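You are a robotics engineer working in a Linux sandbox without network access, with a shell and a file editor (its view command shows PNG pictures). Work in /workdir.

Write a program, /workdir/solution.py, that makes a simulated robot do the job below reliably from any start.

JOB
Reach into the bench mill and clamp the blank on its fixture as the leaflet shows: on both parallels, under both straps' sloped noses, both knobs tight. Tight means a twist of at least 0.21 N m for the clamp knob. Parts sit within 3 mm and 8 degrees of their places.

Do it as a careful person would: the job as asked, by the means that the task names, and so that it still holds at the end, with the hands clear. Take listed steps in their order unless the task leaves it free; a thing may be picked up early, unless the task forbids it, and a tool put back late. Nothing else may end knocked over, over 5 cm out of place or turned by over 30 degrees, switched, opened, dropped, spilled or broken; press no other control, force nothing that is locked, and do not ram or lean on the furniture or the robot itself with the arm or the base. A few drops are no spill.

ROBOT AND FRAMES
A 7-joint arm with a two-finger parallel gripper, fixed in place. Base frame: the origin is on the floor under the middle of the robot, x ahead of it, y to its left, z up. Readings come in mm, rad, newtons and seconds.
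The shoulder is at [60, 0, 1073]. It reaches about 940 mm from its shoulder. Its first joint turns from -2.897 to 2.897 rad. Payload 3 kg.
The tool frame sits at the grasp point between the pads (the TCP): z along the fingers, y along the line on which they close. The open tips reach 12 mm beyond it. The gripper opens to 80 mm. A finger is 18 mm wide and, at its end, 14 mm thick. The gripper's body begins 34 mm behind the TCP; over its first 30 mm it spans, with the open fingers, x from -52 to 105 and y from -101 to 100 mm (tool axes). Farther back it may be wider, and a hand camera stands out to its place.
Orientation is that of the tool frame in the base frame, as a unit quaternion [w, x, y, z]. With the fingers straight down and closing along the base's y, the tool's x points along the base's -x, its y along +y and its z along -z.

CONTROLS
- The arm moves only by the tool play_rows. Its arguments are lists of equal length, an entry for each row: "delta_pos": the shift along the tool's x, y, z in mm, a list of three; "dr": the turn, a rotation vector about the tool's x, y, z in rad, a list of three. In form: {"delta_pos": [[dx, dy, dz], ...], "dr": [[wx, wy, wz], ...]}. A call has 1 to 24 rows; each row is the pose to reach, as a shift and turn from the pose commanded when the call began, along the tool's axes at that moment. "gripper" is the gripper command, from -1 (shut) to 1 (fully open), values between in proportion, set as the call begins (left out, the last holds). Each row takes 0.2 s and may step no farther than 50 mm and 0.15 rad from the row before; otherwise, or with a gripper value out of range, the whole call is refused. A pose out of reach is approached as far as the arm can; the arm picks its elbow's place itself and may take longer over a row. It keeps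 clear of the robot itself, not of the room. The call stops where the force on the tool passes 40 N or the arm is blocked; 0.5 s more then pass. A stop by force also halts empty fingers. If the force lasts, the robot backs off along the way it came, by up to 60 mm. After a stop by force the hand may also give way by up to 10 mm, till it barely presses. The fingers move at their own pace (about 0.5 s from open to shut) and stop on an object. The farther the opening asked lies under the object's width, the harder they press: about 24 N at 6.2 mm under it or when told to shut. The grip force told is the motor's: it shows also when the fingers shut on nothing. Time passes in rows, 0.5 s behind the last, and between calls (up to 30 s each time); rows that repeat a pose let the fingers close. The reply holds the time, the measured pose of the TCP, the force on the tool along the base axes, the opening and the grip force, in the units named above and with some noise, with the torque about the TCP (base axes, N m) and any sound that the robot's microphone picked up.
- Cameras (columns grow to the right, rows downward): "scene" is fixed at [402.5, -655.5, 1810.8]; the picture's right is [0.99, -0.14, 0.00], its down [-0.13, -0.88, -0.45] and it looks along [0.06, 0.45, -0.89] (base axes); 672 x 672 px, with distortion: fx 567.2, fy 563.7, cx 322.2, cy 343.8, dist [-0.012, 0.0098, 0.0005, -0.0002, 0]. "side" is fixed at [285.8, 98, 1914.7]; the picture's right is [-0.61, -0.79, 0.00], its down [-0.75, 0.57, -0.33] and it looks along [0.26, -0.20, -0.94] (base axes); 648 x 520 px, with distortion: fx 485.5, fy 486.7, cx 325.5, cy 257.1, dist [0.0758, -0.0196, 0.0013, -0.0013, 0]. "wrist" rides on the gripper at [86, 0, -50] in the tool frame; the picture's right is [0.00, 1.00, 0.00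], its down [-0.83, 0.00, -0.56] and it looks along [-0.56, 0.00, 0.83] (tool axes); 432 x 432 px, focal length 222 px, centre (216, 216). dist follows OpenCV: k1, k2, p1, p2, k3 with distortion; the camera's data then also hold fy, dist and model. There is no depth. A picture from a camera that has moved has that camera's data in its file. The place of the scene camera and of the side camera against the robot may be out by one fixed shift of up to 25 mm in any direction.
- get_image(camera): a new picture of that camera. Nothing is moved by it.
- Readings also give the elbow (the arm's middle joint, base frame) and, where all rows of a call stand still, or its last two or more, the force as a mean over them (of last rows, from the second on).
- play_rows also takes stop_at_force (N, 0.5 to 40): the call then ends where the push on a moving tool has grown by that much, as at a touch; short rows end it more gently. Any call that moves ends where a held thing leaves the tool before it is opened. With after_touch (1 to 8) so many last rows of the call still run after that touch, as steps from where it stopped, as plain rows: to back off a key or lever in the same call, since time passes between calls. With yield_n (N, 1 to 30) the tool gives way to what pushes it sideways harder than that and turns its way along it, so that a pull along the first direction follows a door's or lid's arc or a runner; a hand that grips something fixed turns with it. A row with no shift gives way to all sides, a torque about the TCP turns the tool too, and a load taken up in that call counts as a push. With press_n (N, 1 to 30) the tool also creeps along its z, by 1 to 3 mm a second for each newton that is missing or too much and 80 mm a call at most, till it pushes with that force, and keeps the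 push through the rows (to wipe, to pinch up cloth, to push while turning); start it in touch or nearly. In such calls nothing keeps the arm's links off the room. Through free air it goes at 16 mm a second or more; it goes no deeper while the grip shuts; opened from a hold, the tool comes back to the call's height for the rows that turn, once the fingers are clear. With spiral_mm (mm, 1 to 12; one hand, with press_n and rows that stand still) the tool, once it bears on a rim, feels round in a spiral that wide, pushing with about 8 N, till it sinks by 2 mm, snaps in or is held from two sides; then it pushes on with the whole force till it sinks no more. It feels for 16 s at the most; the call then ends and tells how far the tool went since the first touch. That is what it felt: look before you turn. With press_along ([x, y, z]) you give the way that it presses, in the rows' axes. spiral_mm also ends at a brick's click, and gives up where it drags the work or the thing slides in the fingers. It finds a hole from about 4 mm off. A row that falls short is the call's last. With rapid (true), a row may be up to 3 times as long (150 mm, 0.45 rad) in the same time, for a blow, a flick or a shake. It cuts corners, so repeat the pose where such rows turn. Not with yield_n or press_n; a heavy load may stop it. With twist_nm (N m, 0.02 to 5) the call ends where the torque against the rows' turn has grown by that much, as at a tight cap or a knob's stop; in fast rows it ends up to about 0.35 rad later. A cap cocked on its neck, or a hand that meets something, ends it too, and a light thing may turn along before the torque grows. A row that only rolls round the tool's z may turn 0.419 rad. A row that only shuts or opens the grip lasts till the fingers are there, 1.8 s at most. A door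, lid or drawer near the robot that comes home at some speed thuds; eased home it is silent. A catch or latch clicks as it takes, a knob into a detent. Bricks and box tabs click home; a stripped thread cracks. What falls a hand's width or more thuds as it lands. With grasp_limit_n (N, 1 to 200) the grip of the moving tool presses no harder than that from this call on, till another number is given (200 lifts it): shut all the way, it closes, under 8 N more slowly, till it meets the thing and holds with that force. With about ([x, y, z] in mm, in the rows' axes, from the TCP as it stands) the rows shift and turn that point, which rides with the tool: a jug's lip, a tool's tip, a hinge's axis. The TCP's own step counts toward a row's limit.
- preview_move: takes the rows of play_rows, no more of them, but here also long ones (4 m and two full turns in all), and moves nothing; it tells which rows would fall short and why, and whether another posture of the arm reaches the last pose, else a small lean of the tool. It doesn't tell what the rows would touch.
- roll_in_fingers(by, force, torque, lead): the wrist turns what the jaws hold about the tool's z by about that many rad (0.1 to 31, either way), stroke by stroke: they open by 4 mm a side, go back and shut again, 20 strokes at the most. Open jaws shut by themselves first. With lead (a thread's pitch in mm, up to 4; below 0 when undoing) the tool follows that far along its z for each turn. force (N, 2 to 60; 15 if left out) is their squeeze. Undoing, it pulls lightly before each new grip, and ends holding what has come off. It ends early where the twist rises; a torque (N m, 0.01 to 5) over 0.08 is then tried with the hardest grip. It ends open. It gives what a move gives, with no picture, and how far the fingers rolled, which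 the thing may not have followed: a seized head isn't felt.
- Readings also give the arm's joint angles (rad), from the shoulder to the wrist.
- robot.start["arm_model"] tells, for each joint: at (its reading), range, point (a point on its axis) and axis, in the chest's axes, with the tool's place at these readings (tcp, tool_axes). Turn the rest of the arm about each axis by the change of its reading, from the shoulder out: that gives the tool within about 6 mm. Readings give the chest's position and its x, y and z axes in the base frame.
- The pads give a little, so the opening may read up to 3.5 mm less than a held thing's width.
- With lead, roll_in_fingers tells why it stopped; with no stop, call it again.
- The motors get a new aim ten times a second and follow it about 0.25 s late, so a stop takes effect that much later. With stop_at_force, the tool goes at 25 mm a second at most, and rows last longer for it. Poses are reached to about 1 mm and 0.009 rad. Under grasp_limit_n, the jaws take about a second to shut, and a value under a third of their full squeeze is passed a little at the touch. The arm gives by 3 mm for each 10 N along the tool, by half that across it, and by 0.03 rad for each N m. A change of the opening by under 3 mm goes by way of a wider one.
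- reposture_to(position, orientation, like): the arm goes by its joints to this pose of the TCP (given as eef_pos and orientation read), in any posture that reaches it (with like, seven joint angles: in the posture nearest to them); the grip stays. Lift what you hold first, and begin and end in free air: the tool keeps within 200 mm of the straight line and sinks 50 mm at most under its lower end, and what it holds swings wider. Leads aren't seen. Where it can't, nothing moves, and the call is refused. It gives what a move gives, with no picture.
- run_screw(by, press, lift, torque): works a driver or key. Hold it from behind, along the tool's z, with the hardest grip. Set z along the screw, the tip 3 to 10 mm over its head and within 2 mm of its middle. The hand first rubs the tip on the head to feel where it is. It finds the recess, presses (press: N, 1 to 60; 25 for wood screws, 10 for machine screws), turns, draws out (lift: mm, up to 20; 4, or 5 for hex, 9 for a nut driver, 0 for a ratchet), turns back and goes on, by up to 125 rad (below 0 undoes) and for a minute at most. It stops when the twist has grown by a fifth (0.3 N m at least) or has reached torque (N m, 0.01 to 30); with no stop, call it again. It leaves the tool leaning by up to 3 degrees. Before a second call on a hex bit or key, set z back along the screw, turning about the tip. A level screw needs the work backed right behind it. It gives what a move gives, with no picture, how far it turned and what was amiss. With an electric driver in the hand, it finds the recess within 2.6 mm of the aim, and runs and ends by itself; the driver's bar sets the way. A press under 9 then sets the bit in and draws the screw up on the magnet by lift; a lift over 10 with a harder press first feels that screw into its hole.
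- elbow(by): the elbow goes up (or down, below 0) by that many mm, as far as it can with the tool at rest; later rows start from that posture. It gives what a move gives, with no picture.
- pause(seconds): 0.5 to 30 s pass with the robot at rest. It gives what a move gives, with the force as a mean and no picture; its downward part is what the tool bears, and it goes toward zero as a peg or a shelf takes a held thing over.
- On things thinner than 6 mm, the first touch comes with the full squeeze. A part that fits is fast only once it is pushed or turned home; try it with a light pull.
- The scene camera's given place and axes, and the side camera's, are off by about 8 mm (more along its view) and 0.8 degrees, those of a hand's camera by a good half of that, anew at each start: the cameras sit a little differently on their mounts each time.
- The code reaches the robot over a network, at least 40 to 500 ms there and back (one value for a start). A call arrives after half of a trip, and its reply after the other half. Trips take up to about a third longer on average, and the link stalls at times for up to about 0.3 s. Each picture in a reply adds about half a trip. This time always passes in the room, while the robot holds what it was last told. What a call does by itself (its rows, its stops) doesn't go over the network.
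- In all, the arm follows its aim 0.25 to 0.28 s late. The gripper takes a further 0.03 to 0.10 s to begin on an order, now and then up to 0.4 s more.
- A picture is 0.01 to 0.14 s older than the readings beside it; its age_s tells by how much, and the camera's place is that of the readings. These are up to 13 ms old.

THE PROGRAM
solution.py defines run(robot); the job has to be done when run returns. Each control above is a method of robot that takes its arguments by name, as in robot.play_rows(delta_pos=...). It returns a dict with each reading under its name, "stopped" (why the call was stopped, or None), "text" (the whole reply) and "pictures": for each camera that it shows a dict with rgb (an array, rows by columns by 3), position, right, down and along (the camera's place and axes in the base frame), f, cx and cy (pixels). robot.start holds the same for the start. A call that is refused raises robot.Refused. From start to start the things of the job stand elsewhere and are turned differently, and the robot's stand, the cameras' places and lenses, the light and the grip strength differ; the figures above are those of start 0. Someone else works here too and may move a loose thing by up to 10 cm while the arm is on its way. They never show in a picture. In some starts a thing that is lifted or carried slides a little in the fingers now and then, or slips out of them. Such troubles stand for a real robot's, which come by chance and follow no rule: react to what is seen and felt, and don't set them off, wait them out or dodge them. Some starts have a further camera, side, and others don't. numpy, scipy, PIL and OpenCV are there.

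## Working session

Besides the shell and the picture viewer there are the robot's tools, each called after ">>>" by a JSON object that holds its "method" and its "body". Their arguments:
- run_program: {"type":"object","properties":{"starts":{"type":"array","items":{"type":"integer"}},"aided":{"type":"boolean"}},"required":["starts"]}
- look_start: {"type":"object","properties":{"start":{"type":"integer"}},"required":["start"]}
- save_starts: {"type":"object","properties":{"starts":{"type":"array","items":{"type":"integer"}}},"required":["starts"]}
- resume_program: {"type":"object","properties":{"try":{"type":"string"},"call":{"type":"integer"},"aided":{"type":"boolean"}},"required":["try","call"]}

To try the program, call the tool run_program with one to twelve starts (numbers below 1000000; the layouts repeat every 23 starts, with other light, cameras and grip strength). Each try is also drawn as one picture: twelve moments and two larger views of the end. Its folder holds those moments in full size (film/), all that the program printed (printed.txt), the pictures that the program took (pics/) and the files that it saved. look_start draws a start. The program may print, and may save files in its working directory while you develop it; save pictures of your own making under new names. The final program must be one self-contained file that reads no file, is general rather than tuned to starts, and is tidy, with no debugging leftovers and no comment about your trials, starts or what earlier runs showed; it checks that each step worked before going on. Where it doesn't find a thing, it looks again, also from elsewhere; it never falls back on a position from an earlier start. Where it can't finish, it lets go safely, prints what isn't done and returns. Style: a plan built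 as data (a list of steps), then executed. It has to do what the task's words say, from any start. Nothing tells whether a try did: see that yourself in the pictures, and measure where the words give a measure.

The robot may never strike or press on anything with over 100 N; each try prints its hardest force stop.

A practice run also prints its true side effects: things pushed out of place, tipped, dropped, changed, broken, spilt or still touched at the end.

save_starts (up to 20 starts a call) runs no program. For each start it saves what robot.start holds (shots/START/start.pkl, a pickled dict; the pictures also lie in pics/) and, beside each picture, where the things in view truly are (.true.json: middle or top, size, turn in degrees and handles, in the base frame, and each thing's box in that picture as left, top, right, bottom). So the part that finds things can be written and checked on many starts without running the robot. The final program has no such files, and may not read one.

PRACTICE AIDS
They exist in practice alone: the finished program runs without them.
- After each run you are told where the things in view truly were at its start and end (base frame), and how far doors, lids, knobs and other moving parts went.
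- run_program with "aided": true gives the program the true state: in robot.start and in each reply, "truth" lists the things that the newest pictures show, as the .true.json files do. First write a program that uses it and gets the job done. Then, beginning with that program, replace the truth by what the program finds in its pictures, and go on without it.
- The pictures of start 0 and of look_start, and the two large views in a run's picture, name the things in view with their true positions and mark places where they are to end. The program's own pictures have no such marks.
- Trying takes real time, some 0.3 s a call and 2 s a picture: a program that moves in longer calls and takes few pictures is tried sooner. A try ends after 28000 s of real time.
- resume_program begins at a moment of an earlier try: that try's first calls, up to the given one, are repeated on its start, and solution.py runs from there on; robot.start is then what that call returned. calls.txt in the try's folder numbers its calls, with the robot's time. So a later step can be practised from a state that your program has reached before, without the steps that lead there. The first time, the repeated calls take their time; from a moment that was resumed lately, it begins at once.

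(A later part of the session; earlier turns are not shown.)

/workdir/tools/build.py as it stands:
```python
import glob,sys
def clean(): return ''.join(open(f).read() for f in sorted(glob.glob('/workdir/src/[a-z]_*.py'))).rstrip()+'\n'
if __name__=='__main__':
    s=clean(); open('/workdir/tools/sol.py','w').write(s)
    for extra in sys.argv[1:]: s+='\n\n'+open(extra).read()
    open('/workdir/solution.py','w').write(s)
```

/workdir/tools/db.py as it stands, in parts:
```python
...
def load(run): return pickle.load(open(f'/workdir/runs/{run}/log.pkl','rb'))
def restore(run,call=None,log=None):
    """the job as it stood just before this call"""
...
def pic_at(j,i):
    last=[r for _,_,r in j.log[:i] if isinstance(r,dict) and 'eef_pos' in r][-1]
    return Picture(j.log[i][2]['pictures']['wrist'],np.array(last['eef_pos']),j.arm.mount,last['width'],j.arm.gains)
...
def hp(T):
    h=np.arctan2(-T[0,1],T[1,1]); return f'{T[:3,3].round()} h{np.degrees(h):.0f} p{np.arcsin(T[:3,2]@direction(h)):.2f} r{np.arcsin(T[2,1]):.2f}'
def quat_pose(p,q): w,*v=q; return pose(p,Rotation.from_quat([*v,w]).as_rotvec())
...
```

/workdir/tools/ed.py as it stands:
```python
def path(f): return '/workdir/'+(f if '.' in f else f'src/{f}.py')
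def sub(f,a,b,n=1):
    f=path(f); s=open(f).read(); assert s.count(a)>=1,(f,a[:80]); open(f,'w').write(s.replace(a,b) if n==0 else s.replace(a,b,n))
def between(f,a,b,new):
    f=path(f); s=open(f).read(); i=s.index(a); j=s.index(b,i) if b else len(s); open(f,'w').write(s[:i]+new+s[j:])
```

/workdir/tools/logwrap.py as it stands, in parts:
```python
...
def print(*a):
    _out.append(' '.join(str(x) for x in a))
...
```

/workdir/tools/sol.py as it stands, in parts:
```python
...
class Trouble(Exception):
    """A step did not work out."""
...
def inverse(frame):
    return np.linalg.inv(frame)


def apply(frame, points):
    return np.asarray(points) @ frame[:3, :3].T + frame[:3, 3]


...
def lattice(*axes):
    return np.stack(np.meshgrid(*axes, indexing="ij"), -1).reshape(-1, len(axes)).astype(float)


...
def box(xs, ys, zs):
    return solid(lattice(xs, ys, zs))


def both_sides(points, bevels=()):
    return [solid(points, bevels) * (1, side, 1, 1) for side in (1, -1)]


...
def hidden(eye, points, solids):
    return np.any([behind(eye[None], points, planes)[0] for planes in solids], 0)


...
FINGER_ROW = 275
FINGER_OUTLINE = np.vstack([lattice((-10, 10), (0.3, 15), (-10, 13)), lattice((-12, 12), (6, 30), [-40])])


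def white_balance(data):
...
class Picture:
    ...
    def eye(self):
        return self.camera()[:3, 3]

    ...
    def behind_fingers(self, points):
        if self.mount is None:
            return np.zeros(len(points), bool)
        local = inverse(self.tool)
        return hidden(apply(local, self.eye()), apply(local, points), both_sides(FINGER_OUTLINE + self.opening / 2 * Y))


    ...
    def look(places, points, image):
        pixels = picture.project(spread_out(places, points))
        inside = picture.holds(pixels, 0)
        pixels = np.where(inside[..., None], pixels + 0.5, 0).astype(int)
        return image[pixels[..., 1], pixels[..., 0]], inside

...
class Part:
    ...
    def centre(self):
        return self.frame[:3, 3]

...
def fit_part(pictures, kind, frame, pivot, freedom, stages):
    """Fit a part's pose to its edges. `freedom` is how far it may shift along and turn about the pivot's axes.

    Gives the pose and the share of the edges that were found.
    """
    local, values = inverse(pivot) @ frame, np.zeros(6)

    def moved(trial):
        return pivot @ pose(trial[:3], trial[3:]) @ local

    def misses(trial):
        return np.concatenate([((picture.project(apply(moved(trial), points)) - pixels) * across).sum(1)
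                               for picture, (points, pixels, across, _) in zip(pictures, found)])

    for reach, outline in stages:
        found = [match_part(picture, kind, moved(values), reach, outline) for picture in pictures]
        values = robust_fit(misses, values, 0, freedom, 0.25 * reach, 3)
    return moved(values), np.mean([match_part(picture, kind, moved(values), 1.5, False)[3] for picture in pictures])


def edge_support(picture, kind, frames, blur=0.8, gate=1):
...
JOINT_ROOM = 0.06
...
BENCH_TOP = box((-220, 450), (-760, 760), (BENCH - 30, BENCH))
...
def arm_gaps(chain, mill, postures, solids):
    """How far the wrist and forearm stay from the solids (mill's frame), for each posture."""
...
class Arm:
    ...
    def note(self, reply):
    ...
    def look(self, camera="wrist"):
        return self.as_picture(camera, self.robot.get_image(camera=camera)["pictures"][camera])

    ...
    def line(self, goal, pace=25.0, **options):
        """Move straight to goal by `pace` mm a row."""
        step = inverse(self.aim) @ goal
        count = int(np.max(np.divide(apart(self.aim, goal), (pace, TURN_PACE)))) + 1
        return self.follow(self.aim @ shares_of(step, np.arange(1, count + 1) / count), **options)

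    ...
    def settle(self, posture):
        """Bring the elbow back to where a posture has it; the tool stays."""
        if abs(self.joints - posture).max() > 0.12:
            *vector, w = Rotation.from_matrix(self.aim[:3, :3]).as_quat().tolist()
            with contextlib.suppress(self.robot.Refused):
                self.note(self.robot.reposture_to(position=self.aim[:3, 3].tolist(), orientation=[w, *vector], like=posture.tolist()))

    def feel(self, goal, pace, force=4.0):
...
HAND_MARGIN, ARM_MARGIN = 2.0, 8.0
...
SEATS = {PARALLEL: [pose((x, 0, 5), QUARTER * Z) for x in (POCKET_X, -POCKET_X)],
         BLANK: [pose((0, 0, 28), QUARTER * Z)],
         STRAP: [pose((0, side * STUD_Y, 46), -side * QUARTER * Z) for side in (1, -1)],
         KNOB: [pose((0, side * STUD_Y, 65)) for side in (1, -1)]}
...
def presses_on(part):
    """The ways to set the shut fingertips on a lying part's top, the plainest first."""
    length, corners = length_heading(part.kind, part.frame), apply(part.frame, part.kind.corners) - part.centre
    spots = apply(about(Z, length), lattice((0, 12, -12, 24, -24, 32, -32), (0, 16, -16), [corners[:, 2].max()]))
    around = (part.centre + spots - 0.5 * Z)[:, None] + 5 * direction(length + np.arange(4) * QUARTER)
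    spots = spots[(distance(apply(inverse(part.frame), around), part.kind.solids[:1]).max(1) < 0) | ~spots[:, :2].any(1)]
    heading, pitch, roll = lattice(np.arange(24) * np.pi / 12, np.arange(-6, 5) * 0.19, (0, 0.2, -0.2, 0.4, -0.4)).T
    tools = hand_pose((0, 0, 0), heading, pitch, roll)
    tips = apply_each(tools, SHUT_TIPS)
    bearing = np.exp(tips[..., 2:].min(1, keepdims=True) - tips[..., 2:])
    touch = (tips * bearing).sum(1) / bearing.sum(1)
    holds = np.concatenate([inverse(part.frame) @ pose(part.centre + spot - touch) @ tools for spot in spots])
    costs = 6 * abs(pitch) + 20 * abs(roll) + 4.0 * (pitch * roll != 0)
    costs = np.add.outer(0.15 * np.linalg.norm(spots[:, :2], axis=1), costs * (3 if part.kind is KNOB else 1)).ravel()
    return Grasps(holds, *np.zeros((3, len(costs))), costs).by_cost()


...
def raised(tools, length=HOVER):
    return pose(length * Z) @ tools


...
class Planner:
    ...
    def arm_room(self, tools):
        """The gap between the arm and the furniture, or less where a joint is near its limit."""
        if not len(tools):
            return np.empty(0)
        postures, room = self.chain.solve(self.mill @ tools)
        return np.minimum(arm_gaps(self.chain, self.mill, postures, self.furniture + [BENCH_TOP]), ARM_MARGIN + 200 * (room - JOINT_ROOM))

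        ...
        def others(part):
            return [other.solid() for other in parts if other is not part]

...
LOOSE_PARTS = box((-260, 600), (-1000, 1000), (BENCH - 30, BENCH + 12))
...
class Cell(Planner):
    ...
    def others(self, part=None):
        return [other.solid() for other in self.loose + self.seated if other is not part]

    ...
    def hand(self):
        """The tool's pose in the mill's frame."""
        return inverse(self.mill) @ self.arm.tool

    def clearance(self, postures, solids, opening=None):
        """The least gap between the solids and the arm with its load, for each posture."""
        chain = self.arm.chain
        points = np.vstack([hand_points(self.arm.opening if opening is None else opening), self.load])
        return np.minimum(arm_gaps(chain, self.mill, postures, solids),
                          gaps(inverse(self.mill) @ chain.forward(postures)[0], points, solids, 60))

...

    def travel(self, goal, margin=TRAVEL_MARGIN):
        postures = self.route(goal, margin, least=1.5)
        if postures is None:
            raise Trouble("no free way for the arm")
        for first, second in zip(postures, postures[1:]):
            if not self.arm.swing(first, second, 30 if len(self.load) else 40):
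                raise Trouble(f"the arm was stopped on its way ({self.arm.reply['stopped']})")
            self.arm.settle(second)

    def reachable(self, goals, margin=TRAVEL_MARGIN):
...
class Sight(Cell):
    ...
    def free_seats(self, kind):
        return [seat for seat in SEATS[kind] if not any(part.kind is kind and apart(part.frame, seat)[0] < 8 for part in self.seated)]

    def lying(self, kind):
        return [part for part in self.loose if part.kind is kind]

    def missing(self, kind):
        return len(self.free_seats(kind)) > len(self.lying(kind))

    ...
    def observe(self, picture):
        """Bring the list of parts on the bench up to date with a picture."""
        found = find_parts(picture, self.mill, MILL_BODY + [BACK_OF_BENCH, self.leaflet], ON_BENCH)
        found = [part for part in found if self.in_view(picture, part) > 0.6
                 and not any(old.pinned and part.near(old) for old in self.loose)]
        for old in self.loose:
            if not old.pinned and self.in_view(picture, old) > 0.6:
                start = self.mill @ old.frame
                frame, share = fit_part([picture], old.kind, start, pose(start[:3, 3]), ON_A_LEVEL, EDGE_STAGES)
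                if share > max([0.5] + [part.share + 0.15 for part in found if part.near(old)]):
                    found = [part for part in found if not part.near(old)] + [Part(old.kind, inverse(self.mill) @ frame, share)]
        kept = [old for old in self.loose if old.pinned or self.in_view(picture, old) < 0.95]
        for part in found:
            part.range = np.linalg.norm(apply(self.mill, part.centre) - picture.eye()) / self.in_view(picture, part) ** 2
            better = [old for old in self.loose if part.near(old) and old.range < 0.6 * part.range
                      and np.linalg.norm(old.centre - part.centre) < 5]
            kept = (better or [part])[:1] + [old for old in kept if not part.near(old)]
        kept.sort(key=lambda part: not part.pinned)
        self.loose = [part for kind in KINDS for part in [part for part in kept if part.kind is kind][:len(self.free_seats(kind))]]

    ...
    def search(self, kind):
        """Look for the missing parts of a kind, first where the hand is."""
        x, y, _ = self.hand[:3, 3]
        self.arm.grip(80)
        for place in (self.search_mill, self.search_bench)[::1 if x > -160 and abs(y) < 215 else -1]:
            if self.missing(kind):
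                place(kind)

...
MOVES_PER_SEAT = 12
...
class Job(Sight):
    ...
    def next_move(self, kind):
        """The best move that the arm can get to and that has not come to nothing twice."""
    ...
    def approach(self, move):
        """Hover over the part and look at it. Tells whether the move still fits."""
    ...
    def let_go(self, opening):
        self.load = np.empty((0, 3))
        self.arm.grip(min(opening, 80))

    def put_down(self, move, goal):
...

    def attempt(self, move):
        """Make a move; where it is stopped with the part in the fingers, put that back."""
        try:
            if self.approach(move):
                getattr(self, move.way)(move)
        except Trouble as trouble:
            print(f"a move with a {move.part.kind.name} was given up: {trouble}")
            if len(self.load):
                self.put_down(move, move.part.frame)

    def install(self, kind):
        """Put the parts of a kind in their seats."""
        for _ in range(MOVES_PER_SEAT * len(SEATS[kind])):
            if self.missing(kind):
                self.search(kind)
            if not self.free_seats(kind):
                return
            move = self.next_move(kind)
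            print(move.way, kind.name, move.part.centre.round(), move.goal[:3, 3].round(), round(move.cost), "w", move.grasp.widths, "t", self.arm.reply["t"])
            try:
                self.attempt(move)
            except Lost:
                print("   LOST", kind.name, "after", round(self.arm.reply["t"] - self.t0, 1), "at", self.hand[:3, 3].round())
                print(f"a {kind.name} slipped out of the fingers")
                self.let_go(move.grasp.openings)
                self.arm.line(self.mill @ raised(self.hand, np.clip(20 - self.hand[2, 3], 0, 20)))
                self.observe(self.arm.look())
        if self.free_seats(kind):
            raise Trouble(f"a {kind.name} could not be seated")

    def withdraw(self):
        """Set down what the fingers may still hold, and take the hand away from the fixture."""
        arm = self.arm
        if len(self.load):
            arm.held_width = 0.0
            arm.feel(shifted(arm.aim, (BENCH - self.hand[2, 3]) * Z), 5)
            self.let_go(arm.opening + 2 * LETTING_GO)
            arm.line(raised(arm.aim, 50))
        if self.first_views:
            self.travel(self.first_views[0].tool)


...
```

View /workdir/view/a.png

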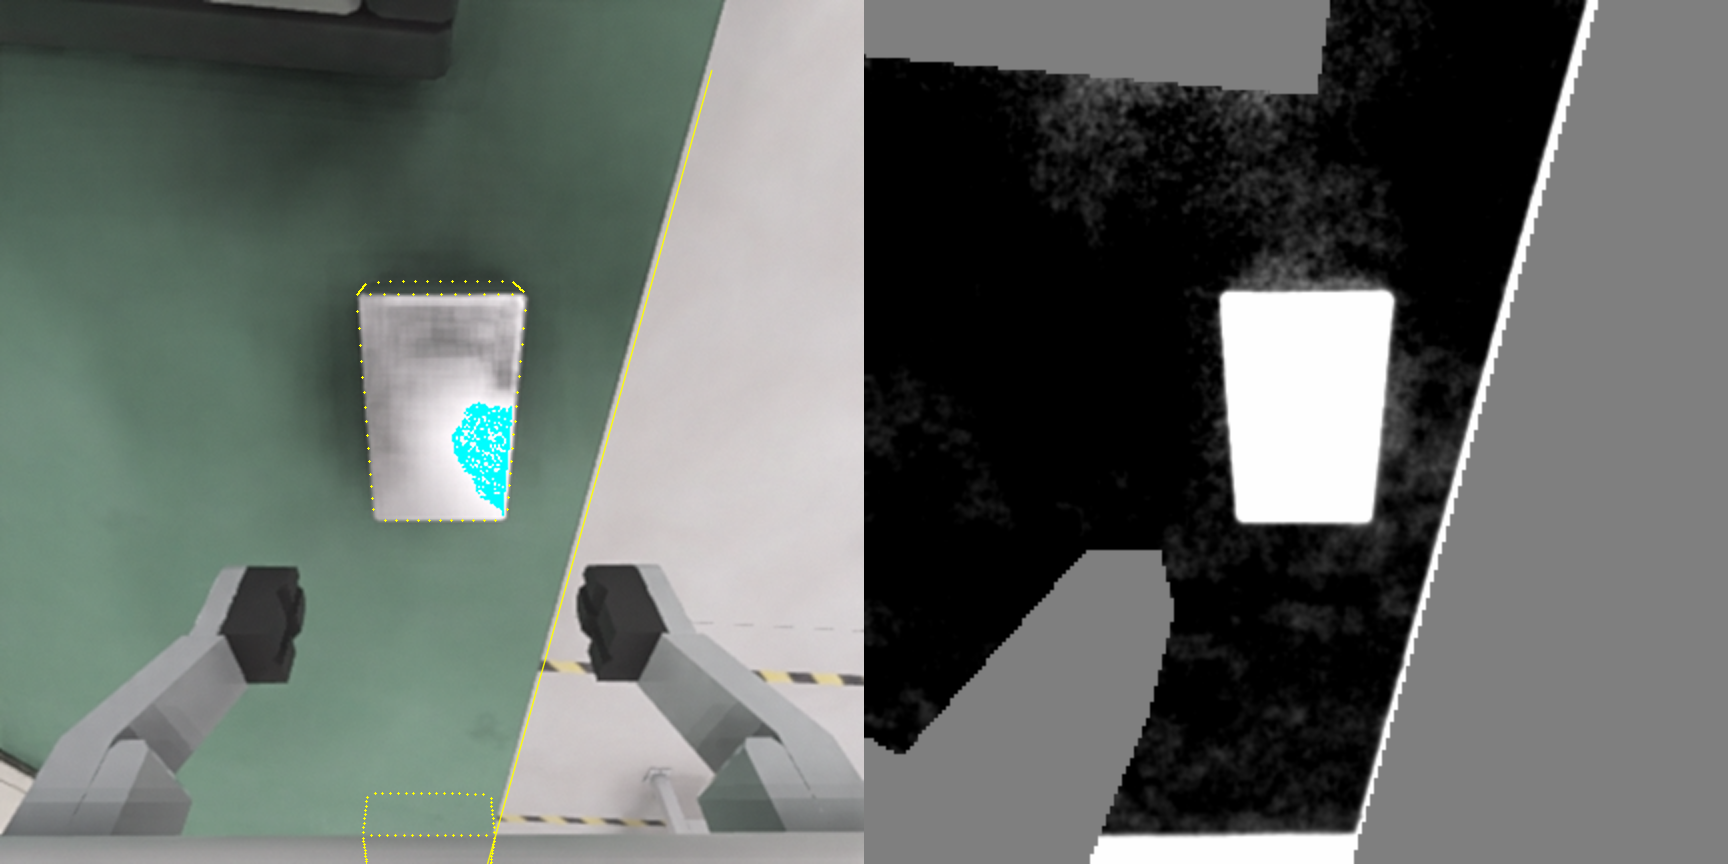

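```bash
cd /workdir; cat > /tmp/e.py <<'E'
from ed import *
sub('b_camera','''lattice((-12, 12), (6, 30), [-40])])
''','''lattice((-12, 12), (6, 30), [-40])])
PALM = box((-24, 24), (-110, 110), (-60, -32))
''')
sub('b_camera','''        return hidden(apply(local, self.eye()), apply(local, points), both_sides(FINGER_OUTLINE + self.opening / 2 * Y))''',
'''        hand = both_sides(FINGER_OUTLINE + self.opening / 2 * Y) + [PALM]
        return hidden(apply(local, self.eye()), apply(local, points), hand)''')
sub('h_sight','''        for part in found:
            part.range''','''        for part in sorted(found, key=lambda part: part.share):
            part.range''')
sub('f_plan','costs = 6 * abs(pitch) + 20 * abs(roll) + 4.0 * (pitch * roll != 0)','costs = 6 * abs(pitch) + 20 * abs(roll) + 4.0 * (pitch * roll != 0) + 12.0 * (abs(pitch) < 0.3)')
sub('e_arm','''        """Bring the elbow back to where a posture has it; the tool stays."""
        if abs(self.joints - posture).max() > 0.12:
            *vector, w = Rotation.from_matrix(self.aim[:3, :3]).as_quat().tolist()
            with contextlib.suppress(self.robot.Refused):
                self.note(self.robot.reposture_to(position=self.aim[:3, 3].tolist(), orientation=[w, *vector], like=posture.tolist()))
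''','''        """Bring the elbow back to where a posture has it; the tool ends where it is."""
        *vector, w = Rotation.from_matrix(self.aim[:3, :3]).as_quat().tolist()
        with contextlib.suppress(self.robot.Refused):
            self.note(self.robot.reposture_to(position=self.aim[:3, 3].tolist(), orientation=[w, *vector], like=posture.tolist()))
''')
sub('g_cell','''            self.arm.settle(second)
''','''            self.mind_elbow(second)
''')
sub('g_cell','''    def travel(self, goal''','''    def mind_elbow(self, posture):
        """Take the planned posture where the arm has strayed from it and has the room to change."""
        room = self.clearance(np.linspace(self.arm.joints, posture, 12), self.furniture + self.others() + [LOOSE_PARTS])
        if abs(self.arm.joints - posture).max() > 0.12 and room.min() > min(room[0], room[-1], 12) - 2:
            self.arm.settle(posture)

    def travel(self, goal''')
sub('i_job','''                return move
        raise Trouble(f"no {kind.name} can be reached" if self.lying(kind) else f"a {kind.name} is not to be found")
''','''                return move
        return None
''')
between('i_job','    def attempt(self, move):','    def withdraw(self):','''    def attempt(self, move):
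        """Make a move; where it is stopped with the part in the fingers, put that back."""
        try:
            if self.approach(move):
                getattr(self, move.way)(move)
        except Trouble as trouble:
            print(f"a move with a {move.part.kind.name} was given up: {trouble}")
            if len(self.load):
                self.put_down(move, move.part.frame)

    def install(self, kind):
        """Put the parts of a kind in their seats."""
        second_looks = 2
        for _ in range(MOVES_PER_SEAT * len(SEATS[kind])):
            if self.missing(kind):
                self.search(kind)
            if not self.free_seats(kind):
                return
            move = self.next_move(kind)
            if move is None and not second_looks:
                raise Trouble(f"no {kind.name} can be reached" if self.lying(kind) else f"a {kind.name} is not to be found")
            if move is None:
                self.loose, second_looks = [part for part in self.loose if part.kind is not kind], second_looks - 1
                continue
            print(move.way, kind.name, move.part.centre.round(), move.goal[:3, 3].round(), round(move.cost), "w", move.grasp.widths, "t", self.arm.reply["t"])
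            try:
                self.attempt(move)
            except Lost:
                print("   LOST", kind.name, "after", round(self.arm.reply["t"] - self.t0, 1), "at", self.hand[:3, 3].round())
                print(f"a {kind.name} slipped out of the fingers")
                self.let_go(move.grasp.openings)
                self.arm.line(self.mill @ raised(self.hand, np.clip(20 - self.hand[2, 3], 0, 20)))
                self.observe(self.arm.look())
        if self.free_seats(kind):
            raise Trouble(f"a {kind.name} could not be seated")

''')
E
PYTHONPATH=$PYTHONPATH:tools python3 /tmp/e.py && python3 tools/build.py tools/logwrap.py; cd tools; export OMP_NUM_THREADS=1 OPENBLAS_NUM_THREADS=1; cat > /tmp/a.py <<'E'
from db import *
log=load('020_start70')
j=restore('020_start70',200,log); p=pic_at(j,200)
j.observe(p); print([(q.kind.name,q.centre.round(),round(q.range)) for q in j.loose])
log=load('020_start72')
j=restore('020_start72',101,log); print(j.arm.joints,log[101][1]['like'],log[101][2]['joint angles'])
print(j.clearance(np.linspace(j.arm.joints,log[101][1]['like'],12), j.furniture + j.others() + [LOOSE_PARTS]).round())
print(log[99][2]['joint angles'])
E
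PYTHONPATH=$PYTHONPATH:. timeout 400 python3 /tmp/a.py; timeout 500 python3 t_det.py '020*' 3 | tail -30
```

```text
[('blank', array([-154.,  299.,  -89.]), 153), ('strap', array([ -48., -317.,  -93.]), 205), ('strap', array([  34., -253.,  -93.]), 450), ('knob', array([ 118., -309.,  -87.]), 347), ('knob', array([ 110., -420.,  -88.]), 469)]
[ 1.97  1.42 -1.22  1.85 -0.66 -0.38 -1.14] [1.039899414279879, 0.767642599048267, 0.0, 1.746358702226871, -2.1605992061685377, 0.519720147826188, -0.6227817497242051] [1.923, 1.396, -1.154, 1.845, -0.675, -0.262, -1.131]
[ 12. -18. -25. -23. -25. -33. -32. -24. -21. -21. -20.  11.]
[1.007, 0.682, -0.051, 1.52, 0.04, 0.939, -2.648]
020_start61: n20 err 0.9
020_start63: n18 err 1.6
020_start64: [MISS#39 p [  5. 284.]] n14 err 1.0
020_start65: n16 err 0.9
020_start66: n16 err 1.0
020_start67: n9 err 0.9
020_start68: n3 err 1.2
020_start69: n15 err 1.5
020_start70: n9 err 0.9
020_start71: n6 err 0.5
020_start72: n10 err 0.6
020_start73: n8 err 0.7/workdir/tools/t_det.py:11: RuntimeWarning: invalid value encountered in arccos
  tilt=np.degrees(np.arccos(f.frame[2,2])); dy=(np.degrees(np.arctan2(f.frame[1,0],f.frame[0,0]))-t[2])%360-180
```

```bash
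cd /workdir/tools; export OMP_NUM_THREADS=1 OPENBLAS_NUM_THREADS=1; cat > /tmp/a.py <<'E'
from db import *
import os
n=0
for r in sorted(glob.glob('/workdir/runs/01[789]*')+glob.glob('/workdir/runs/02*')):
    log=pickle.load(open(r+'/log.pkl','rb')); st=pickle.load(open(r+'/states.pkl','rb')); last=None
    for i,(nm,kw,rep) in enumerate(log):
        if nm=='reposture_to':
            n+=1; d=abs(np.array(kw['like'])-last['joint angles'])
            if d[:4].max()>0.5 or d.max()>0.9: print(r[-11:],i,np.round(kw['like'],1),np.round(last['joint angles'],1),hp(inverse(st[i]['mill'])@quat_pose(last['eef_pos'],last['orientation'])),len(st[i]['load'])>0)
        if isinstance(rep,dict) and 'eef_pos' in rep: last=rep
print(n)
E
PYTHONPATH=$PYTHONPATH:. timeout 400 python3 /tmp/a.py | sed 's/  */ /g' | cut -c1-150 | tail -50
```

```text
018_start56 32 [1.6 0.2 0. 1.8 0. 1.1 0.8] [ 1.1 0.3 0.5 1.8 -0.2 1.1 0.9] [-100. 259. 201.] h-0 p0.00 r0.00 False
018_start56 58 [ 1.4 0.1 0. 2.3 0. 0.8 -3.3] [ 0.9 0.1 0.5 2.3 -0.1 0.8 -3.2] [-106. 130. 120.] h-134 p-0.00 r0.00 False
018_start56 85 [1.7 0.5 0. 1.8 0. 0.8 1.8] [ 2.3 0.7 -0.8 1.7 0.6 0.9 1.4] [-107. 317. 60.] h-51 p-0.00 r-0.00 True
018_start56 228 [ 1.1 0. 0. 2.4 -0.4 0.6 1.2] [ 0.5 0. 0.6 2.4 -0.4 0.6 1.2] [-17. -51. 132.] h-30 p0.30 r-0.00 False
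018_start58 37 [ 0.9 0.6 0. 1.2 0. 1.3 -3.3] [ 0.5 0.7 0.7 1.2 -0.4 1.3 -3.1] [-106. 271. 210.] h-117 p-0.01 r0.00 False
018_start58 75 [ 0.9 0.8 0. 1. -0.4 1.1 -3.4] [ 0.6 0.9 0.5 1. -0.8 1.2 -3.3] [ -3. 278. 160.] h-105 p-0.00 r0.40 False
018_start59 123 [ 1. 0.4 0. 1.9 -0.3 0.6 1. ] [ 1.5 0.5 -0.6 1.9 0.1 0.6 0.7] [-18. 10. 95.] h-30 p0.30 r0.00 False
018_start60 50 [ 0.8 0.5 0. 2.1 -0. 0.6 -3.4] [ 0.2 0.6 0.6 2.1 -0.5 0.7 -3. ] [-160. 321. -8.] h-120 p0.00 r0.00 False
018_start60 63 [ 0.2 0.3 0. 2.1 -0. 0.7 1.7] [ 0.8 0.4 -0.7 2.1 0.4 0.8 1.5] [17. 1. 62.] h-90 p-0.00 r0.00 True
019_start49 76 [ 0.9 1. 0. 1.1 -0.1 1.3 -3.6] [ 0.6 1.1 0.5 1.1 -0.6 1.3 -3.4] [-33. 296. -7.] h-103 p0.25 r0.00 False
019_start58 38 [ 0.9 0.6 0. 1.2 0. 1.3 -3.3] [ 0.5 0.7 0.7 1.2 -0.4 1.4 -3.1] [-105. 271. 209.] h-117 p-0.00 r-0.00 False
019_start58 70 [ 0.5 0.4 0. 2. -0.4 0.7 1.4] [ 1.1 0.5 -0.6 2. 0. 0.6 1.1] [-1. 9. 72.] h-30 p0.30 r0.00 False
019_start58 77 [ 0.9 0.8 0. 1. -0.4 1.1 -3.4] [ 0.6 0.9 0.5 1. -0.8 1.2 -3.3] [ -2. 278. 160.] h-105 p0.00 r0.40 False
019_start58 144 [ 0.6 0.3 0. 2. -0.4 0.7 1.4] [ 1.1 0.4 -0.5 2. -0.1 0.6 1.2] [-18. 10. 95.] h-30 p0.30 r0.00 False
020_start61 51 [ 1. 0.1 0. 2.3 0. 0.7 -0.6] [ 0.4 0.2 0.5 2.3 -0.1 0.7 -0.5] [-104. -3. 91.] h43 p-0.00 r-0.00 True
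020_start61 87 [ 1. 0.2 0. 2.3 0. 0.7 -0.5] [ 0.4 0.2 0.6 2.3 -0.1 0.7 -0.4] [-104. 4. 90.] h39 p0.00 r-0.00 True
020_start61 194 [ 1.6 1.2 0. 0.9 -0.4 1. 1.5] [ 1.9 1.3 -0.7 0.9 0.3 1. 1.2] [-12. 434. -13.] h-29 p0.37 r0.00 False
020_start61 202 [ 1.6 0.8 0. 1.3 0. 1. -1.9] [ 1.1 0.9 0.7 1.3 -0.6 1.1 -1.6] [-105. 435. 60.] h152 p-0.00 r-0.00 True
020_start61 466 [ 0.8 0.6 0. 1.4 0. 1.4 -3.1] [ 0.3 0.7 0.8 1.4 -0.4 1.5 -2.8] [ 21. -62. 132.] h-180 p0.30 r-0.00 False
020_start63 2 [0.8 0.1 0. 1.8 0. 1.2 0.1] [ 0.3 0.1 0.5 1.8 -0.1 1.2 0.1] [-109. 0. 270.] h-0 p-0.00 r0.00 False
020_start63 175 [ 1.6 0.6 0. 2.1 0.7 0.3 -1.5] [ 0.8 0.8 0.7 2.1 -0.7 0.3 -0.4] [-234. 375. -58.] h90 p0.30 r-0.00 False
020_start64 37 [ 0.8 0.3 0. 1.7 0. 1.1 -3.3] [ 0.3 0.4 0.5 1.7 -0.2 1.1 -3.2] [-100. 260. 210.] h-123 p-0.00 r-0.00 False
020_start64 47 [0.8 0.5 0. 1.7 0. 0.9 0.6] [ 1.4 0.6 -0.6 1.7 0.4 1. 0.3] [-105. 297. 90.] h16 p0.00 r0.00 True
020_start64 85 [ 0.9 0.7 0. 1.7 0. 0.8 -1.2] [ 0.4 0.8 0.5 1.7 -0.5 0.8 -0.9] [-120. 319. -8.] h119 p-0.00 r-0.00 False
020_start64 114 [ 0.8 1.1 0. 1. 0. 1.1 -2.2] [ 0.5 1.2 0.6 1. -0.6 1.1 -2. ] [-28. 371. -13.] h172 p-0.00 r0.00 False
020_start65 2 [ 1.2 -0.3 0. 2.3 -0. 1.1 0.4] [ 0.5 -0.3 0.6 2.3 0.2 1.2 0.2] [-109. -2. 268.] h-0 p0.00 r-0.00 False
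020_start65 81 [ 2. 1.2 0. 1. -1. 1.4 -1. ] [ 2.3 1.3 -0.5 1. -0.5 1.2 -1.1] [-128. 445. -30.] h150 p-0.99 r0.01 True
020_start65 302 [ 1.3 0.1 0. 2.3 -0.3 0.5 0.7] [ 0.7 0.1 0.5 2.3 -0.4 0.5 0.8] [-21. 62. 132.] h-0 p0.30 r0.00 False
020_start65 410 [ 1. -0. 0. 2.5 0.2 0.4 -0.5] [ 0.3 -0. 0.7 2.5 0.3 0.4 -0.5] [-18. -72. 132.] h30 p0.30 r-0.00 False
020_start65 413 [ 1.2 -0.3 0. 2.3 -0. 1.1 0.4] [ 0.7 -0.3 0.5 2.3 0.1 1.2 0.3] [-98. -7. 271.] h1 p0.01 r-0.01 False
020_start66 2 [ 0.6 -0.2 0. 2.2 -0. 1.1 0.6] [-0.1 -0.3 0.6 2.2 0.2 1.2 0.4] [-109. -2. 271.] h-0 p-0.00 r-0.00 False
020_start67 101 [ 0.1 0.8 0. 1.6 -0. 0.8 0.4] [ 0.5 0.9 -0.5 1.6 0.5 0.9 0.1] [-80. 324. -15.] h27 p-0.00 r0.00 False
020_start68 42 [ 0.1 0.3 0. 1.9 -0. 1. -1.7] [-0.3 0.3 0.5 1.9 -0.2 1. -1.6] [-105. 132. 160.] h152 p-0.00 r0.00 True
020_start68 55 [-0.1 0.3 0. 2.2 -0.4 0.4 1. ] [ 0.5 0.3 -0.6 2.2 -0. 0.4 0.7] [-4. -0. 72.] h0 p0.30 r-0.00 False
020_start68 63 [ 0.3 0.8 0. 1.3 -0. 1.1 -3.3] [-0.2 0.9 0.7 1.3 -0.6 1.2 -3.1] [-104. 288. 90.] h-108 p-0.00 r0.00 False
020_start68 76 [ 0.3 0.9 0. 1. -0. 1.2 0.6] [ 0.6 1. -0.5 1. 0.4 1.3 0.4] [-104. 329. 91.] h29 p0.00 r0.00 False
020_start68 258 [-0.1 0.4 0. 1.8 -0. 0.9 1. ] [ 0.4 0.5 -0.6 1.8 0.3 1. 0.8] [ 20. 61. 120.] h-19 p-0.00 r-0.00 False
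020_start69 116 [-0.1 0.3 0. 1.9 0. 1. 1.2] [ 0.4 0.3 -0.5 1.9 0.2 1. 1.1] [-104. 130. 161.] h-32 p0.00 r0.00 False
020_start69 217 [-1. 1. 0. 1.1 0.1 1.1 1.1] [-0.6 1.1 -0.6 1. 0.7 1.2 0.9] [ 179. -364. -11.] h-75 p-0.12 r0.00 False
020_start70 2 [ 0.8 -0.1 0. 2.1 0. 1.2 0.8] [ 0.2 -0.2 0.6 2.1 0.1 1.2 0.7] [-110. 1. 270.] h-0 p-0.00 r0.00 False
020_start70 80 [ 1. 0.3 0. 1.8 0. 1. -3.3] [ 0.2 0.5 0.9 1.8 -0.5 1.1 -3. ] [-105. 130. 160.] h-114 p0.00 r-0.00 False
020_start71 60 [ 1.1 0.5 0. 1.6 -0. 1. -3.3] [ 0.6 0.6 0.7 1.6 -0.4 1.1 -3.1] [-105. 269. 120.] h-105 p0.00 r0.00 False
020_start71 148 [ 0. -0.1 0. 2.7 1.5 0.6 0.7] [ 0.9 -0.1 -0.8 2.7 1.5 0.5 0.8] [ -1. -284. 60.] h-120 p-0.75 r0.00 False
020_start72 48 [ 1. 0.7 0. 1.8 -0.9 0.3 1.4] [ 1.5 0.8 -0.5 1.9 0.1 0.1 0.6] [-138. 344. -15.] h28 p0.50 r0.00 False
020_start72 55 [ 1. 0.7 0. 1.5 0. 1. -0.9] [ 0.5 0.8 0.6 1.5 -0.5 1. -0.6] [-106. 343. 59.] h106 p0.00 r0.00 True
020_start72 101 [ 1. 0.8 0. 1.7 -2.2 0.5 -0.6] [ 2. 1.4 -1.2 1.9 -0.7 -0.4 -1.1] [-128. 355. -30.] h-150 p-1.00 r0.00 True
020_start72 167 [ 0.9 0.6 0. 1.6 0. 0.9 -0.8] [ 0.5 0.7 0.6 1.6 -0.4 1. -0.6] [-105. 315. 60.] h100 p-0.00 r-0.00 True
020_start72 212 [ 0.8 0.1 0. 2.3 0. 0.8 -1.7] [ 0.2 0.1 0.6 2.3 -0.1 0.8 -1.6] [-150. 128. 120.] h143 p0.00 r0.00 True
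020_start73 345 [-0.9 0.4 0. 1.9 -0.4 0.9 1.7] [-0.2 0.4 -0.7 1.9 -0. 0.9 1.5] [ -0. -41. 133.] h-90 p0.30 r-0.00 False
1162
```

```bash
cd /workdir; cat > /tmp/e.py <<'E'
from ed import *
sub('f_plan','''        """The gap between the arm and the furniture, or less where a joint is near its limit."""''','''        """The gap between the arm and the furniture, or less where a joint is near its limit or the wrist is twisted."""''')
sub('f_plan','''        return np.minimum(arm_gaps(self.chain, self.mill, postures, self.furniture + [BENCH_TOP]), ARM_MARGIN + 200 * (room - JOINT_ROOM))''',
'''        room = np.minimum(200 * (room - JOINT_ROOM), 20 * (2 - abs(postures[:, 4])).clip(0))
        return np.minimum(arm_gaps(self.chain, self.mill, postures, self.furniture + [BENCH_TOP]), ARM_MARGIN + room)''')
E
PYTHONPATH=$PYTHONPATH:tools python3 /tmp/e.py && python3 tools/build.py tools/logwrap.py; du -sh runs; df -h /workdir | tail -1
```

```text
2.6G	runs
/dev/vda        252G  4.2G   77G   6% /
```

>>> {"method": "run_program", "body": {"starts": [74,75,76,77,78,79,80,81,82,83,84,85], "aided": true}}

```text
start 74: the program ran to its end; ended at 919 s after 321 calls; force stops 0; side effects: none; picture: runs/021_start74/film.png
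truly, at the start (base frame, mm): short blank middle [165.0, 392.0, 751.0], turned -43.0 degrees; short parallel middle [51.0, 518.0, 752.0], turned 114.0 degrees; clamp strap middle [522.0, 155.0, 747.0], turned -63.0 degrees; short parallel middle [145.0, 580.0, 752.0], turned -166.0 degrees; clamp strap middle [654.0, 177.0, 747.0], turned 46.0 degrees; clamp knob middle [657.0, 83.0, 752.0], turned 155.0 degrees; clamp knob middle [689.0, 299.0, 752.0], turned 46.0 degrees
truly, at the end (base frame, mm): short blank middle [368.0, 439.0, 868.0], turned -45.0 degrees; short parallel middle [380.0, 450.0, 845.0], turned 135.0 degrees; clamp strap middle [324.0, 483.0, 886.0], turned 135.0 degrees; short parallel middle [356.0, 426.0, 845.0], turned -45.0 degrees; clamp strap middle [412.0, 394.0, 886.0], turned -45.0 degrees; clamp knob middle [324.0, 482.0, 905.0], turned -2.0 degrees; clamp knob middle [412.0, 395.0, 905.0], turned -156.0 degrees
done: the hand clear

start 75: the program ran to its end; ended at 859 s after 359 calls; force stops 0; side effects: none; picture: runs/021_start75/film.png
truly, at the start (base frame, mm): short blank middle [835.0, -420.0, 751.0], turned 110.0 degrees; short parallel middle [714.0, -521.0, 752.0], turned 81.0 degrees; clamp strap middle [71.0, -385.0, 747.0], turned 168.0 degrees; short parallel middle [684.0, -344.0, 752.0], turned -171.0 degrees; clamp strap middle [162.0, -649.0, 747.0], turned 145.0 degrees; clamp knob middle [-22.0, -663.0, 752.0], turned 22.0 degrees; clamp knob middle [128.0, -523.0, 752.0], turned -28.0 degrees
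truly, at the end (base frame, mm): short blank middle [400.0, -520.0, 868.0], turned 0.0 degrees; short parallel middle [401.0, -503.0, 845.0], turned 0.0 degrees; clamp strap middle [338.0, -520.0, 886.0], turned -180.0 degrees; short parallel middle [401.0, -537.0, 845.0], turned 180.0 degrees; clamp strap middle [462.0, -520.0, 886.0], turned -1.0 degrees; clamp knob middle [462.0, -520.0, 905.0], turned -121.0 degrees; clamp knob middle [338.0, -520.0, 905.0], turned -166.0 degrees
done: the hand clear

start 76: the program ran to its end; ended at 1070 s after 432 calls; force stops 0; side effects: none; picture: runs/021_start76/film.png
truly, at the start (base frame, mm): short blank middle [557.0, 720.0, 751.0], turned -19.0 degrees; short parallel middle [482.0, 521.0, 752.0], turned 52.0 degrees; clamp strap middle [395.0, 148.0, 747.0], turned 82.0 degrees; short parallel middle [630.0, 501.0, 752.0], turned 7.0 degrees; clamp strap middle [547.0, -126.0, 747.0], turned -76.0 degrees; clamp knob middle [461.0, -72.0, 752.0], turned -12.0 degrees
truly, at the end (base frame, mm): short blank middle [570.0, 249.0, 868.0], turned -90.0 degrees; short parallel middle [587.0, 250.0, 845.0], turned 90.0 degrees; clamp strap middle [570.0, 188.0, 886.0], turned -89.0 degrees; short parallel middle [553.0, 250.0, 845.0], turned 90.0 degrees; clamp strap middle [570.0, 311.0, 886.0], turned 90.0 degrees; clamp knob middle [570.0, 312.0, 905.0], turned -154.0 degrees; clamp knob middle [570.0, 188.0, 905.0], turned -164.0 degrees
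done: the hand clear

start 77: the program ran to its end; ended at 1133 s after 457 calls; force stops 0; side effects: none; picture: runs/021_start77/film.png
truly, at the start (base frame, mm): short blank middle [769.0, 176.0, 751.0], turned 41.0 degrees; short parallel middle [531.0, 98.0, 752.0], turned -146.0 degrees; clamp strap middle [373.0, -220.0, 747.0], turned -161.0 degrees; short parallel middle [840.0, -26.0, 752.0], turned 141.0 degrees; clamp strap middle [319.0, -429.0, 747.0], turned 40.0 degrees; clamp knob middle [316.0, -272.0, 752.0], turned -139.0 degrees; clamp knob middle [310.0, -90.0, 752.0], turned 17.0 degrees
truly, at the end (base frame, mm): short blank middle [580.0, -85.0, 868.0], turned 45.0 degrees; short parallel middle [592.0, -97.0, 845.0], turned -135.0 degrees; clamp strap middle [537.0, -129.0, 886.0], turned -135.0 degrees; short parallel middle [569.0, -73.0, 845.0], turned 45.0 degrees; clamp strap middle [623.0, -42.0, 886.0], turned 45.0 degrees; clamp knob middle [624.0, -41.0, 905.0], turned 63.0 degrees; clamp knob middle [536.0, -129.0, 905.0], turned -60.0 degrees
done: the hand clear

start 78: the program ran to its end; ended at 950 s after 389 calls; force stops 0; side effects: none; picture: runs/021_start78/film.png
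truly, at the start (base frame, mm): short blank middle [193.0, 843.0, 751.0], turned 58.0 degrees; short parallel middle [390.0, 751.0, 752.0], turned 37.0 degrees; clamp strap middle [740.0, 273.0, 747.0], turned 64.0 degrees; short parallel middle [259.0, 751.0, 752.0], turned -145.0 degrees; clamp strap middle [366.0, 419.0, 747.0], turned 137.0 degrees; clamp knob middle [644.0, 189.0, 752.0], turned 11.0 degrees; clamp knob middle [719.0, 201.0, 752.0], turned -40.0 degrees
truly, at the end (base frame, mm): short blank middle [509.0, 509.0, 868.0], turned 135.0 degrees; short parallel middle [497.0, 497.0, 845.0], turned -45.0 degrees; clamp strap middle [465.0, 553.0, 886.0], turned 135.0 degrees; short parallel middle [521.0, 522.0, 845.0], turned 136.0 degrees; clamp strap middle [553.0, 466.0, 886.0], turned -45.0 degrees; clamp knob middle [465.0, 553.0, 905.0], turned -74.0 degrees; clamp knob middle [553.0, 465.0, 905.0], turned -118.0 degrees
done: the hand clear

start 79: the program ran to its end; ended at 998 s after 394 calls; force stops 0; side effects: none; picture: runs/021_start79/film.png
truly, at the start (base frame, mm): short blank middle [-10.0, 787.0, 751.0], turned -12.0 degrees; short parallel middle [-90.0, 675.0, 752.0], turned 14.0 degrees; clamp strap middle [530.0, 274.0, 747.0], turned 120.0 degrees; short parallel middle [89.0, 677.0, 752.0], turned 99.0 degrees; clamp strap middle [682.0, 285.0, 747.0], turned 56.0 degrees; clamp knob middle [471.0, 101.0, 752.0], turned 146.0 degrees; clamp knob middle [451.0, 247.0, 752.0], turned 116.0 degrees
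truly, at the end (base frame, mm): short blank middle [297.0, 508.0, 868.0], turned -45.0 degrees; short parallel middle [309.0, 521.0, 845.0], turned -45.0 degrees; clamp strap middle [340.0, 465.0, 886.0], turned -45.0 degrees; short parallel middle [284.0, 497.0, 845.0], turned -45.0 degrees; clamp strap middle [253.0, 553.0, 886.0], turned 135.0 degrees; clamp knob middle [253.0, 553.0, 905.0], turned 75.0 degrees; clamp knob middle [341.0, 465.0, 905.0], turned -47.0 degrees
done: the hand clear

start 80: the program ran to its end; ended at 830 s after 334 calls; force stops 0; side effects: none; picture: runs/021_start80/film.png
truly, at the start (base frame, mm): short blank middle [938.0, -42.0, 751.0], turned -81.0 degrees; short parallel middle [850.0, 4.0, 752.0], turned 6.0 degrees; clamp strap middle [358.0, -365.0, 747.0], turned -61.0 degrees; short parallel middle [877.0, -174.0, 752.0], turned -52.0 degrees; clamp strap middle [305.0, -557.0, 747.0], turned -171.0 degrees; clamp knob middle [423.0, -474.0, 752.0], turned -18.0 degrees
truly, at the end (base frame, mm): short blank middle [650.0, -297.0, 868.0], turned -135.0 degrees; short parallel middle [663.0, -309.0, 845.0], turned 45.0 degrees; clamp strap middle [607.0, -341.0, 886.0], turned -135.0 degrees; short parallel middle [638.0, -285.0, 845.0], turned -135.0 degrees; clamp strap middle [694.0, -253.0, 886.0], turned 45.0 degrees; clamp knob middle [694.0, -253.0, 905.0], turned -137.0 degrees; clamp knob middle [607.0, -341.0, 905.0], turned 115.0 degrees
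done: the hand clear

start 81: the program ran to its end; ended at 847 s after 361 calls; force stops 0; side effects: none; picture: runs/021_start81/film.png
truly, at the start (base frame, mm): short blank middle [500.0, 731.0, 751.0], turned -12.0 degrees; short parallel middle [560.0, 570.0, 752.0], turned -26.0 degrees; clamp strap middle [496.0, 38.0, 747.0], turned -17.0 degrees; short parallel middle [622.0, 564.0, 752.0], turned -93.0 degrees; clamp strap middle [439.0, 130.0, 747.0], turned 40.0 degrees; clamp knob middle [573.0, 34.0, 752.0], turned 29.0 degrees; clamp knob middle [716.0, -28.0, 752.0], turned -70.0 degrees
truly, at the end (base frame, mm): short blank middle [620.0, 300.0, 868.0], turned -91.0 degrees; short parallel middle [637.0, 300.0, 845.0], turned -90.0 degrees; clamp strap middle [620.0, 238.0, 886.0], turned -90.0 degrees; short parallel middle [603.0, 300.0, 845.0], turned -90.0 degrees; clamp strap middle [620.0, 362.0, 886.0], turned 91.0 degrees; clamp knob middle [620.0, 362.0, 905.0], turned -74.0 degrees; clamp knob middle [620.0, 238.0, 905.0], turned 87.0 degrees
done: the hand clear

start 82: the program ran to its end; ended at 1162 s after 558 calls; force stops 0; side effects: none; picture: runs/021_start82/film.png
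truly, at the start (base frame, mm): short blank middle [135.0, 709.0, 751.0], turned 133.0 degrees; short parallel middle [169.0, 806.0, 752.0], turned -153.0 degrees; clamp strap middle [852.0, 215.0, 747.0], turned -125.0 degrees; short parallel middle [268.0, 702.0, 752.0], turned -24.0 degrees; clamp strap middle [681.0, 177.0, 747.0], turned -75.0 degrees; clamp knob middle [695.0, 446.0, 753.0], turned -37.0 degrees; clamp knob middle [652.0, 266.0, 752.0], turned 32.0 degrees
truly, at the end (base frame, mm): short blank middle [474.0, 545.0, 868.0], turned 135.0 degrees; short parallel middle [462.0, 533.0, 845.0], turned -45.0 degrees; clamp strap middle [518.0, 501.0, 886.0], turned -45.0 degrees; clamp strap middle [430.0, 589.0, 886.0], turned 135.0 degrees; clamp knob middle [518.0, 501.0, 905.0], turned -64.0 degrees; clamp knob middle [430.0, 588.0, 905.0], turned -89.0 degrees
done: the hand clear

start 83: the program ran to its end; ended at 923 s after 401 calls; force stops 0; side effects: none; picture: runs/021_start83/film.png
truly, at the start (base frame, mm): short blank middle [553.0, 396.0, 751.0], turned 4.0 degrees; short parallel middle [416.0, 351.0, 752.0], turned -103.0 degrees; clamp strap middle [470.0, -211.0, 747.0], turned 46.0 degrees; short parallel middle [703.0, 349.0, 752.0], turned -93.0 degrees; clamp strap middle [542.0, -155.0, 747.0], turned -68.0 degrees; clamp knob middle [668.0, -250.0, 752.0], turned -7.0 degrees
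truly, at the end (base frame, mm): short blank middle [620.0, 100.0, 868.0], turned 90.0 degrees; short parallel middle [637.0, 99.0, 845.0], turned -89.0 degrees; clamp strap middle [620.0, 162.0, 886.0], turned 90.0 degrees; short parallel middle [603.0, 99.0, 845.0], turned -90.0 degrees; clamp strap middle [620.0, 38.0, 886.0], turned -90.0 degrees; clamp knob middle [620.0, 38.0, 905.0], turned -69.0 degrees; clamp knob middle [620.0, 162.0, 905.0], turned -113.0 degrees
done: the hand clear

start 84: the program ran to its end; ended at 1189 s after 445 calls; force stops 0; side effects: none; picture: runs/021_start84/film.png
truly, at the start (base frame, mm): short blank middle [112.0, 748.0, 751.0], turned -171.0 degrees; short parallel middle [325.0, 747.0, 752.0], turned -68.0 degrees; clamp strap middle [516.0, 200.0, 747.0], turned 17.0 degrees; short parallel middle [167.0, 595.0, 752.0], turned 93.0 degrees; clamp strap middle [661.0, 305.0, 747.0], turned 0.0 degrees; clamp knob middle [547.0, 268.0, 752.0], turned 161.0 degrees; clamp knob middle [741.0, 232.0, 752.0], turned 66.0 degrees
truly, at the end (base frame, mm): short blank middle [438.0, 509.0, 868.0], turned 135.0 degrees; short parallel middle [426.0, 497.0, 845.0], turned 135.0 degrees; clamp strap middle [395.0, 553.0, 886.0], turned 135.0 degrees; clamp strap middle [482.0, 466.0, 886.0], turned -45.0 degrees; clamp knob middle [395.0, 553.0, 905.0], turned 32.0 degrees; clamp knob middle [482.0, 465.0, 905.0], turned -104.0 degrees
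done: the hand clear

start 85: the program ran to its end; ended at 1023 s after 461 calls; force stops 0; side effects: none; picture: runs/021_start85/film.png
truly, at the start (base frame, mm): short blank middle [866.0, 278.0, 751.0], turned -107.0 degrees; short parallel middle [626.0, 128.0, 752.0], turned 47.0 degrees; clamp strap middle [350.0, -169.0, 747.0], turned 102.0 degrees; short parallel middle [784.0, 94.0, 752.0], turned 130.0 degrees; clamp strap middle [464.0, -276.0, 747.0], turned -37.0 degrees; clamp knob middle [419.0, -374.0, 752.0], turned -169.0 degrees; clamp knob middle [619.0, -397.0, 752.0], turned 173.0 degrees
truly, at the end (base frame, mm): short blank middle [651.0, -85.0, 868.0], turned -135.0 degrees; short parallel middle [663.0, -97.0, 845.0], turned -135.0 degrees; clamp strap middle [694.0, -41.0, 886.0], turned 45.0 degrees; short parallel middle [639.0, -73.0, 845.0], turned -135.0 degrees; clamp strap middle [608.0, -128.0, 886.0], turned -135.0 degrees; clamp knob middle [694.0, -41.0, 905.0], turned 85.0 degrees; clamp knob middle [607.0, -129.0, 905.0], turned 8.0 degrees
done: the hand clear
```

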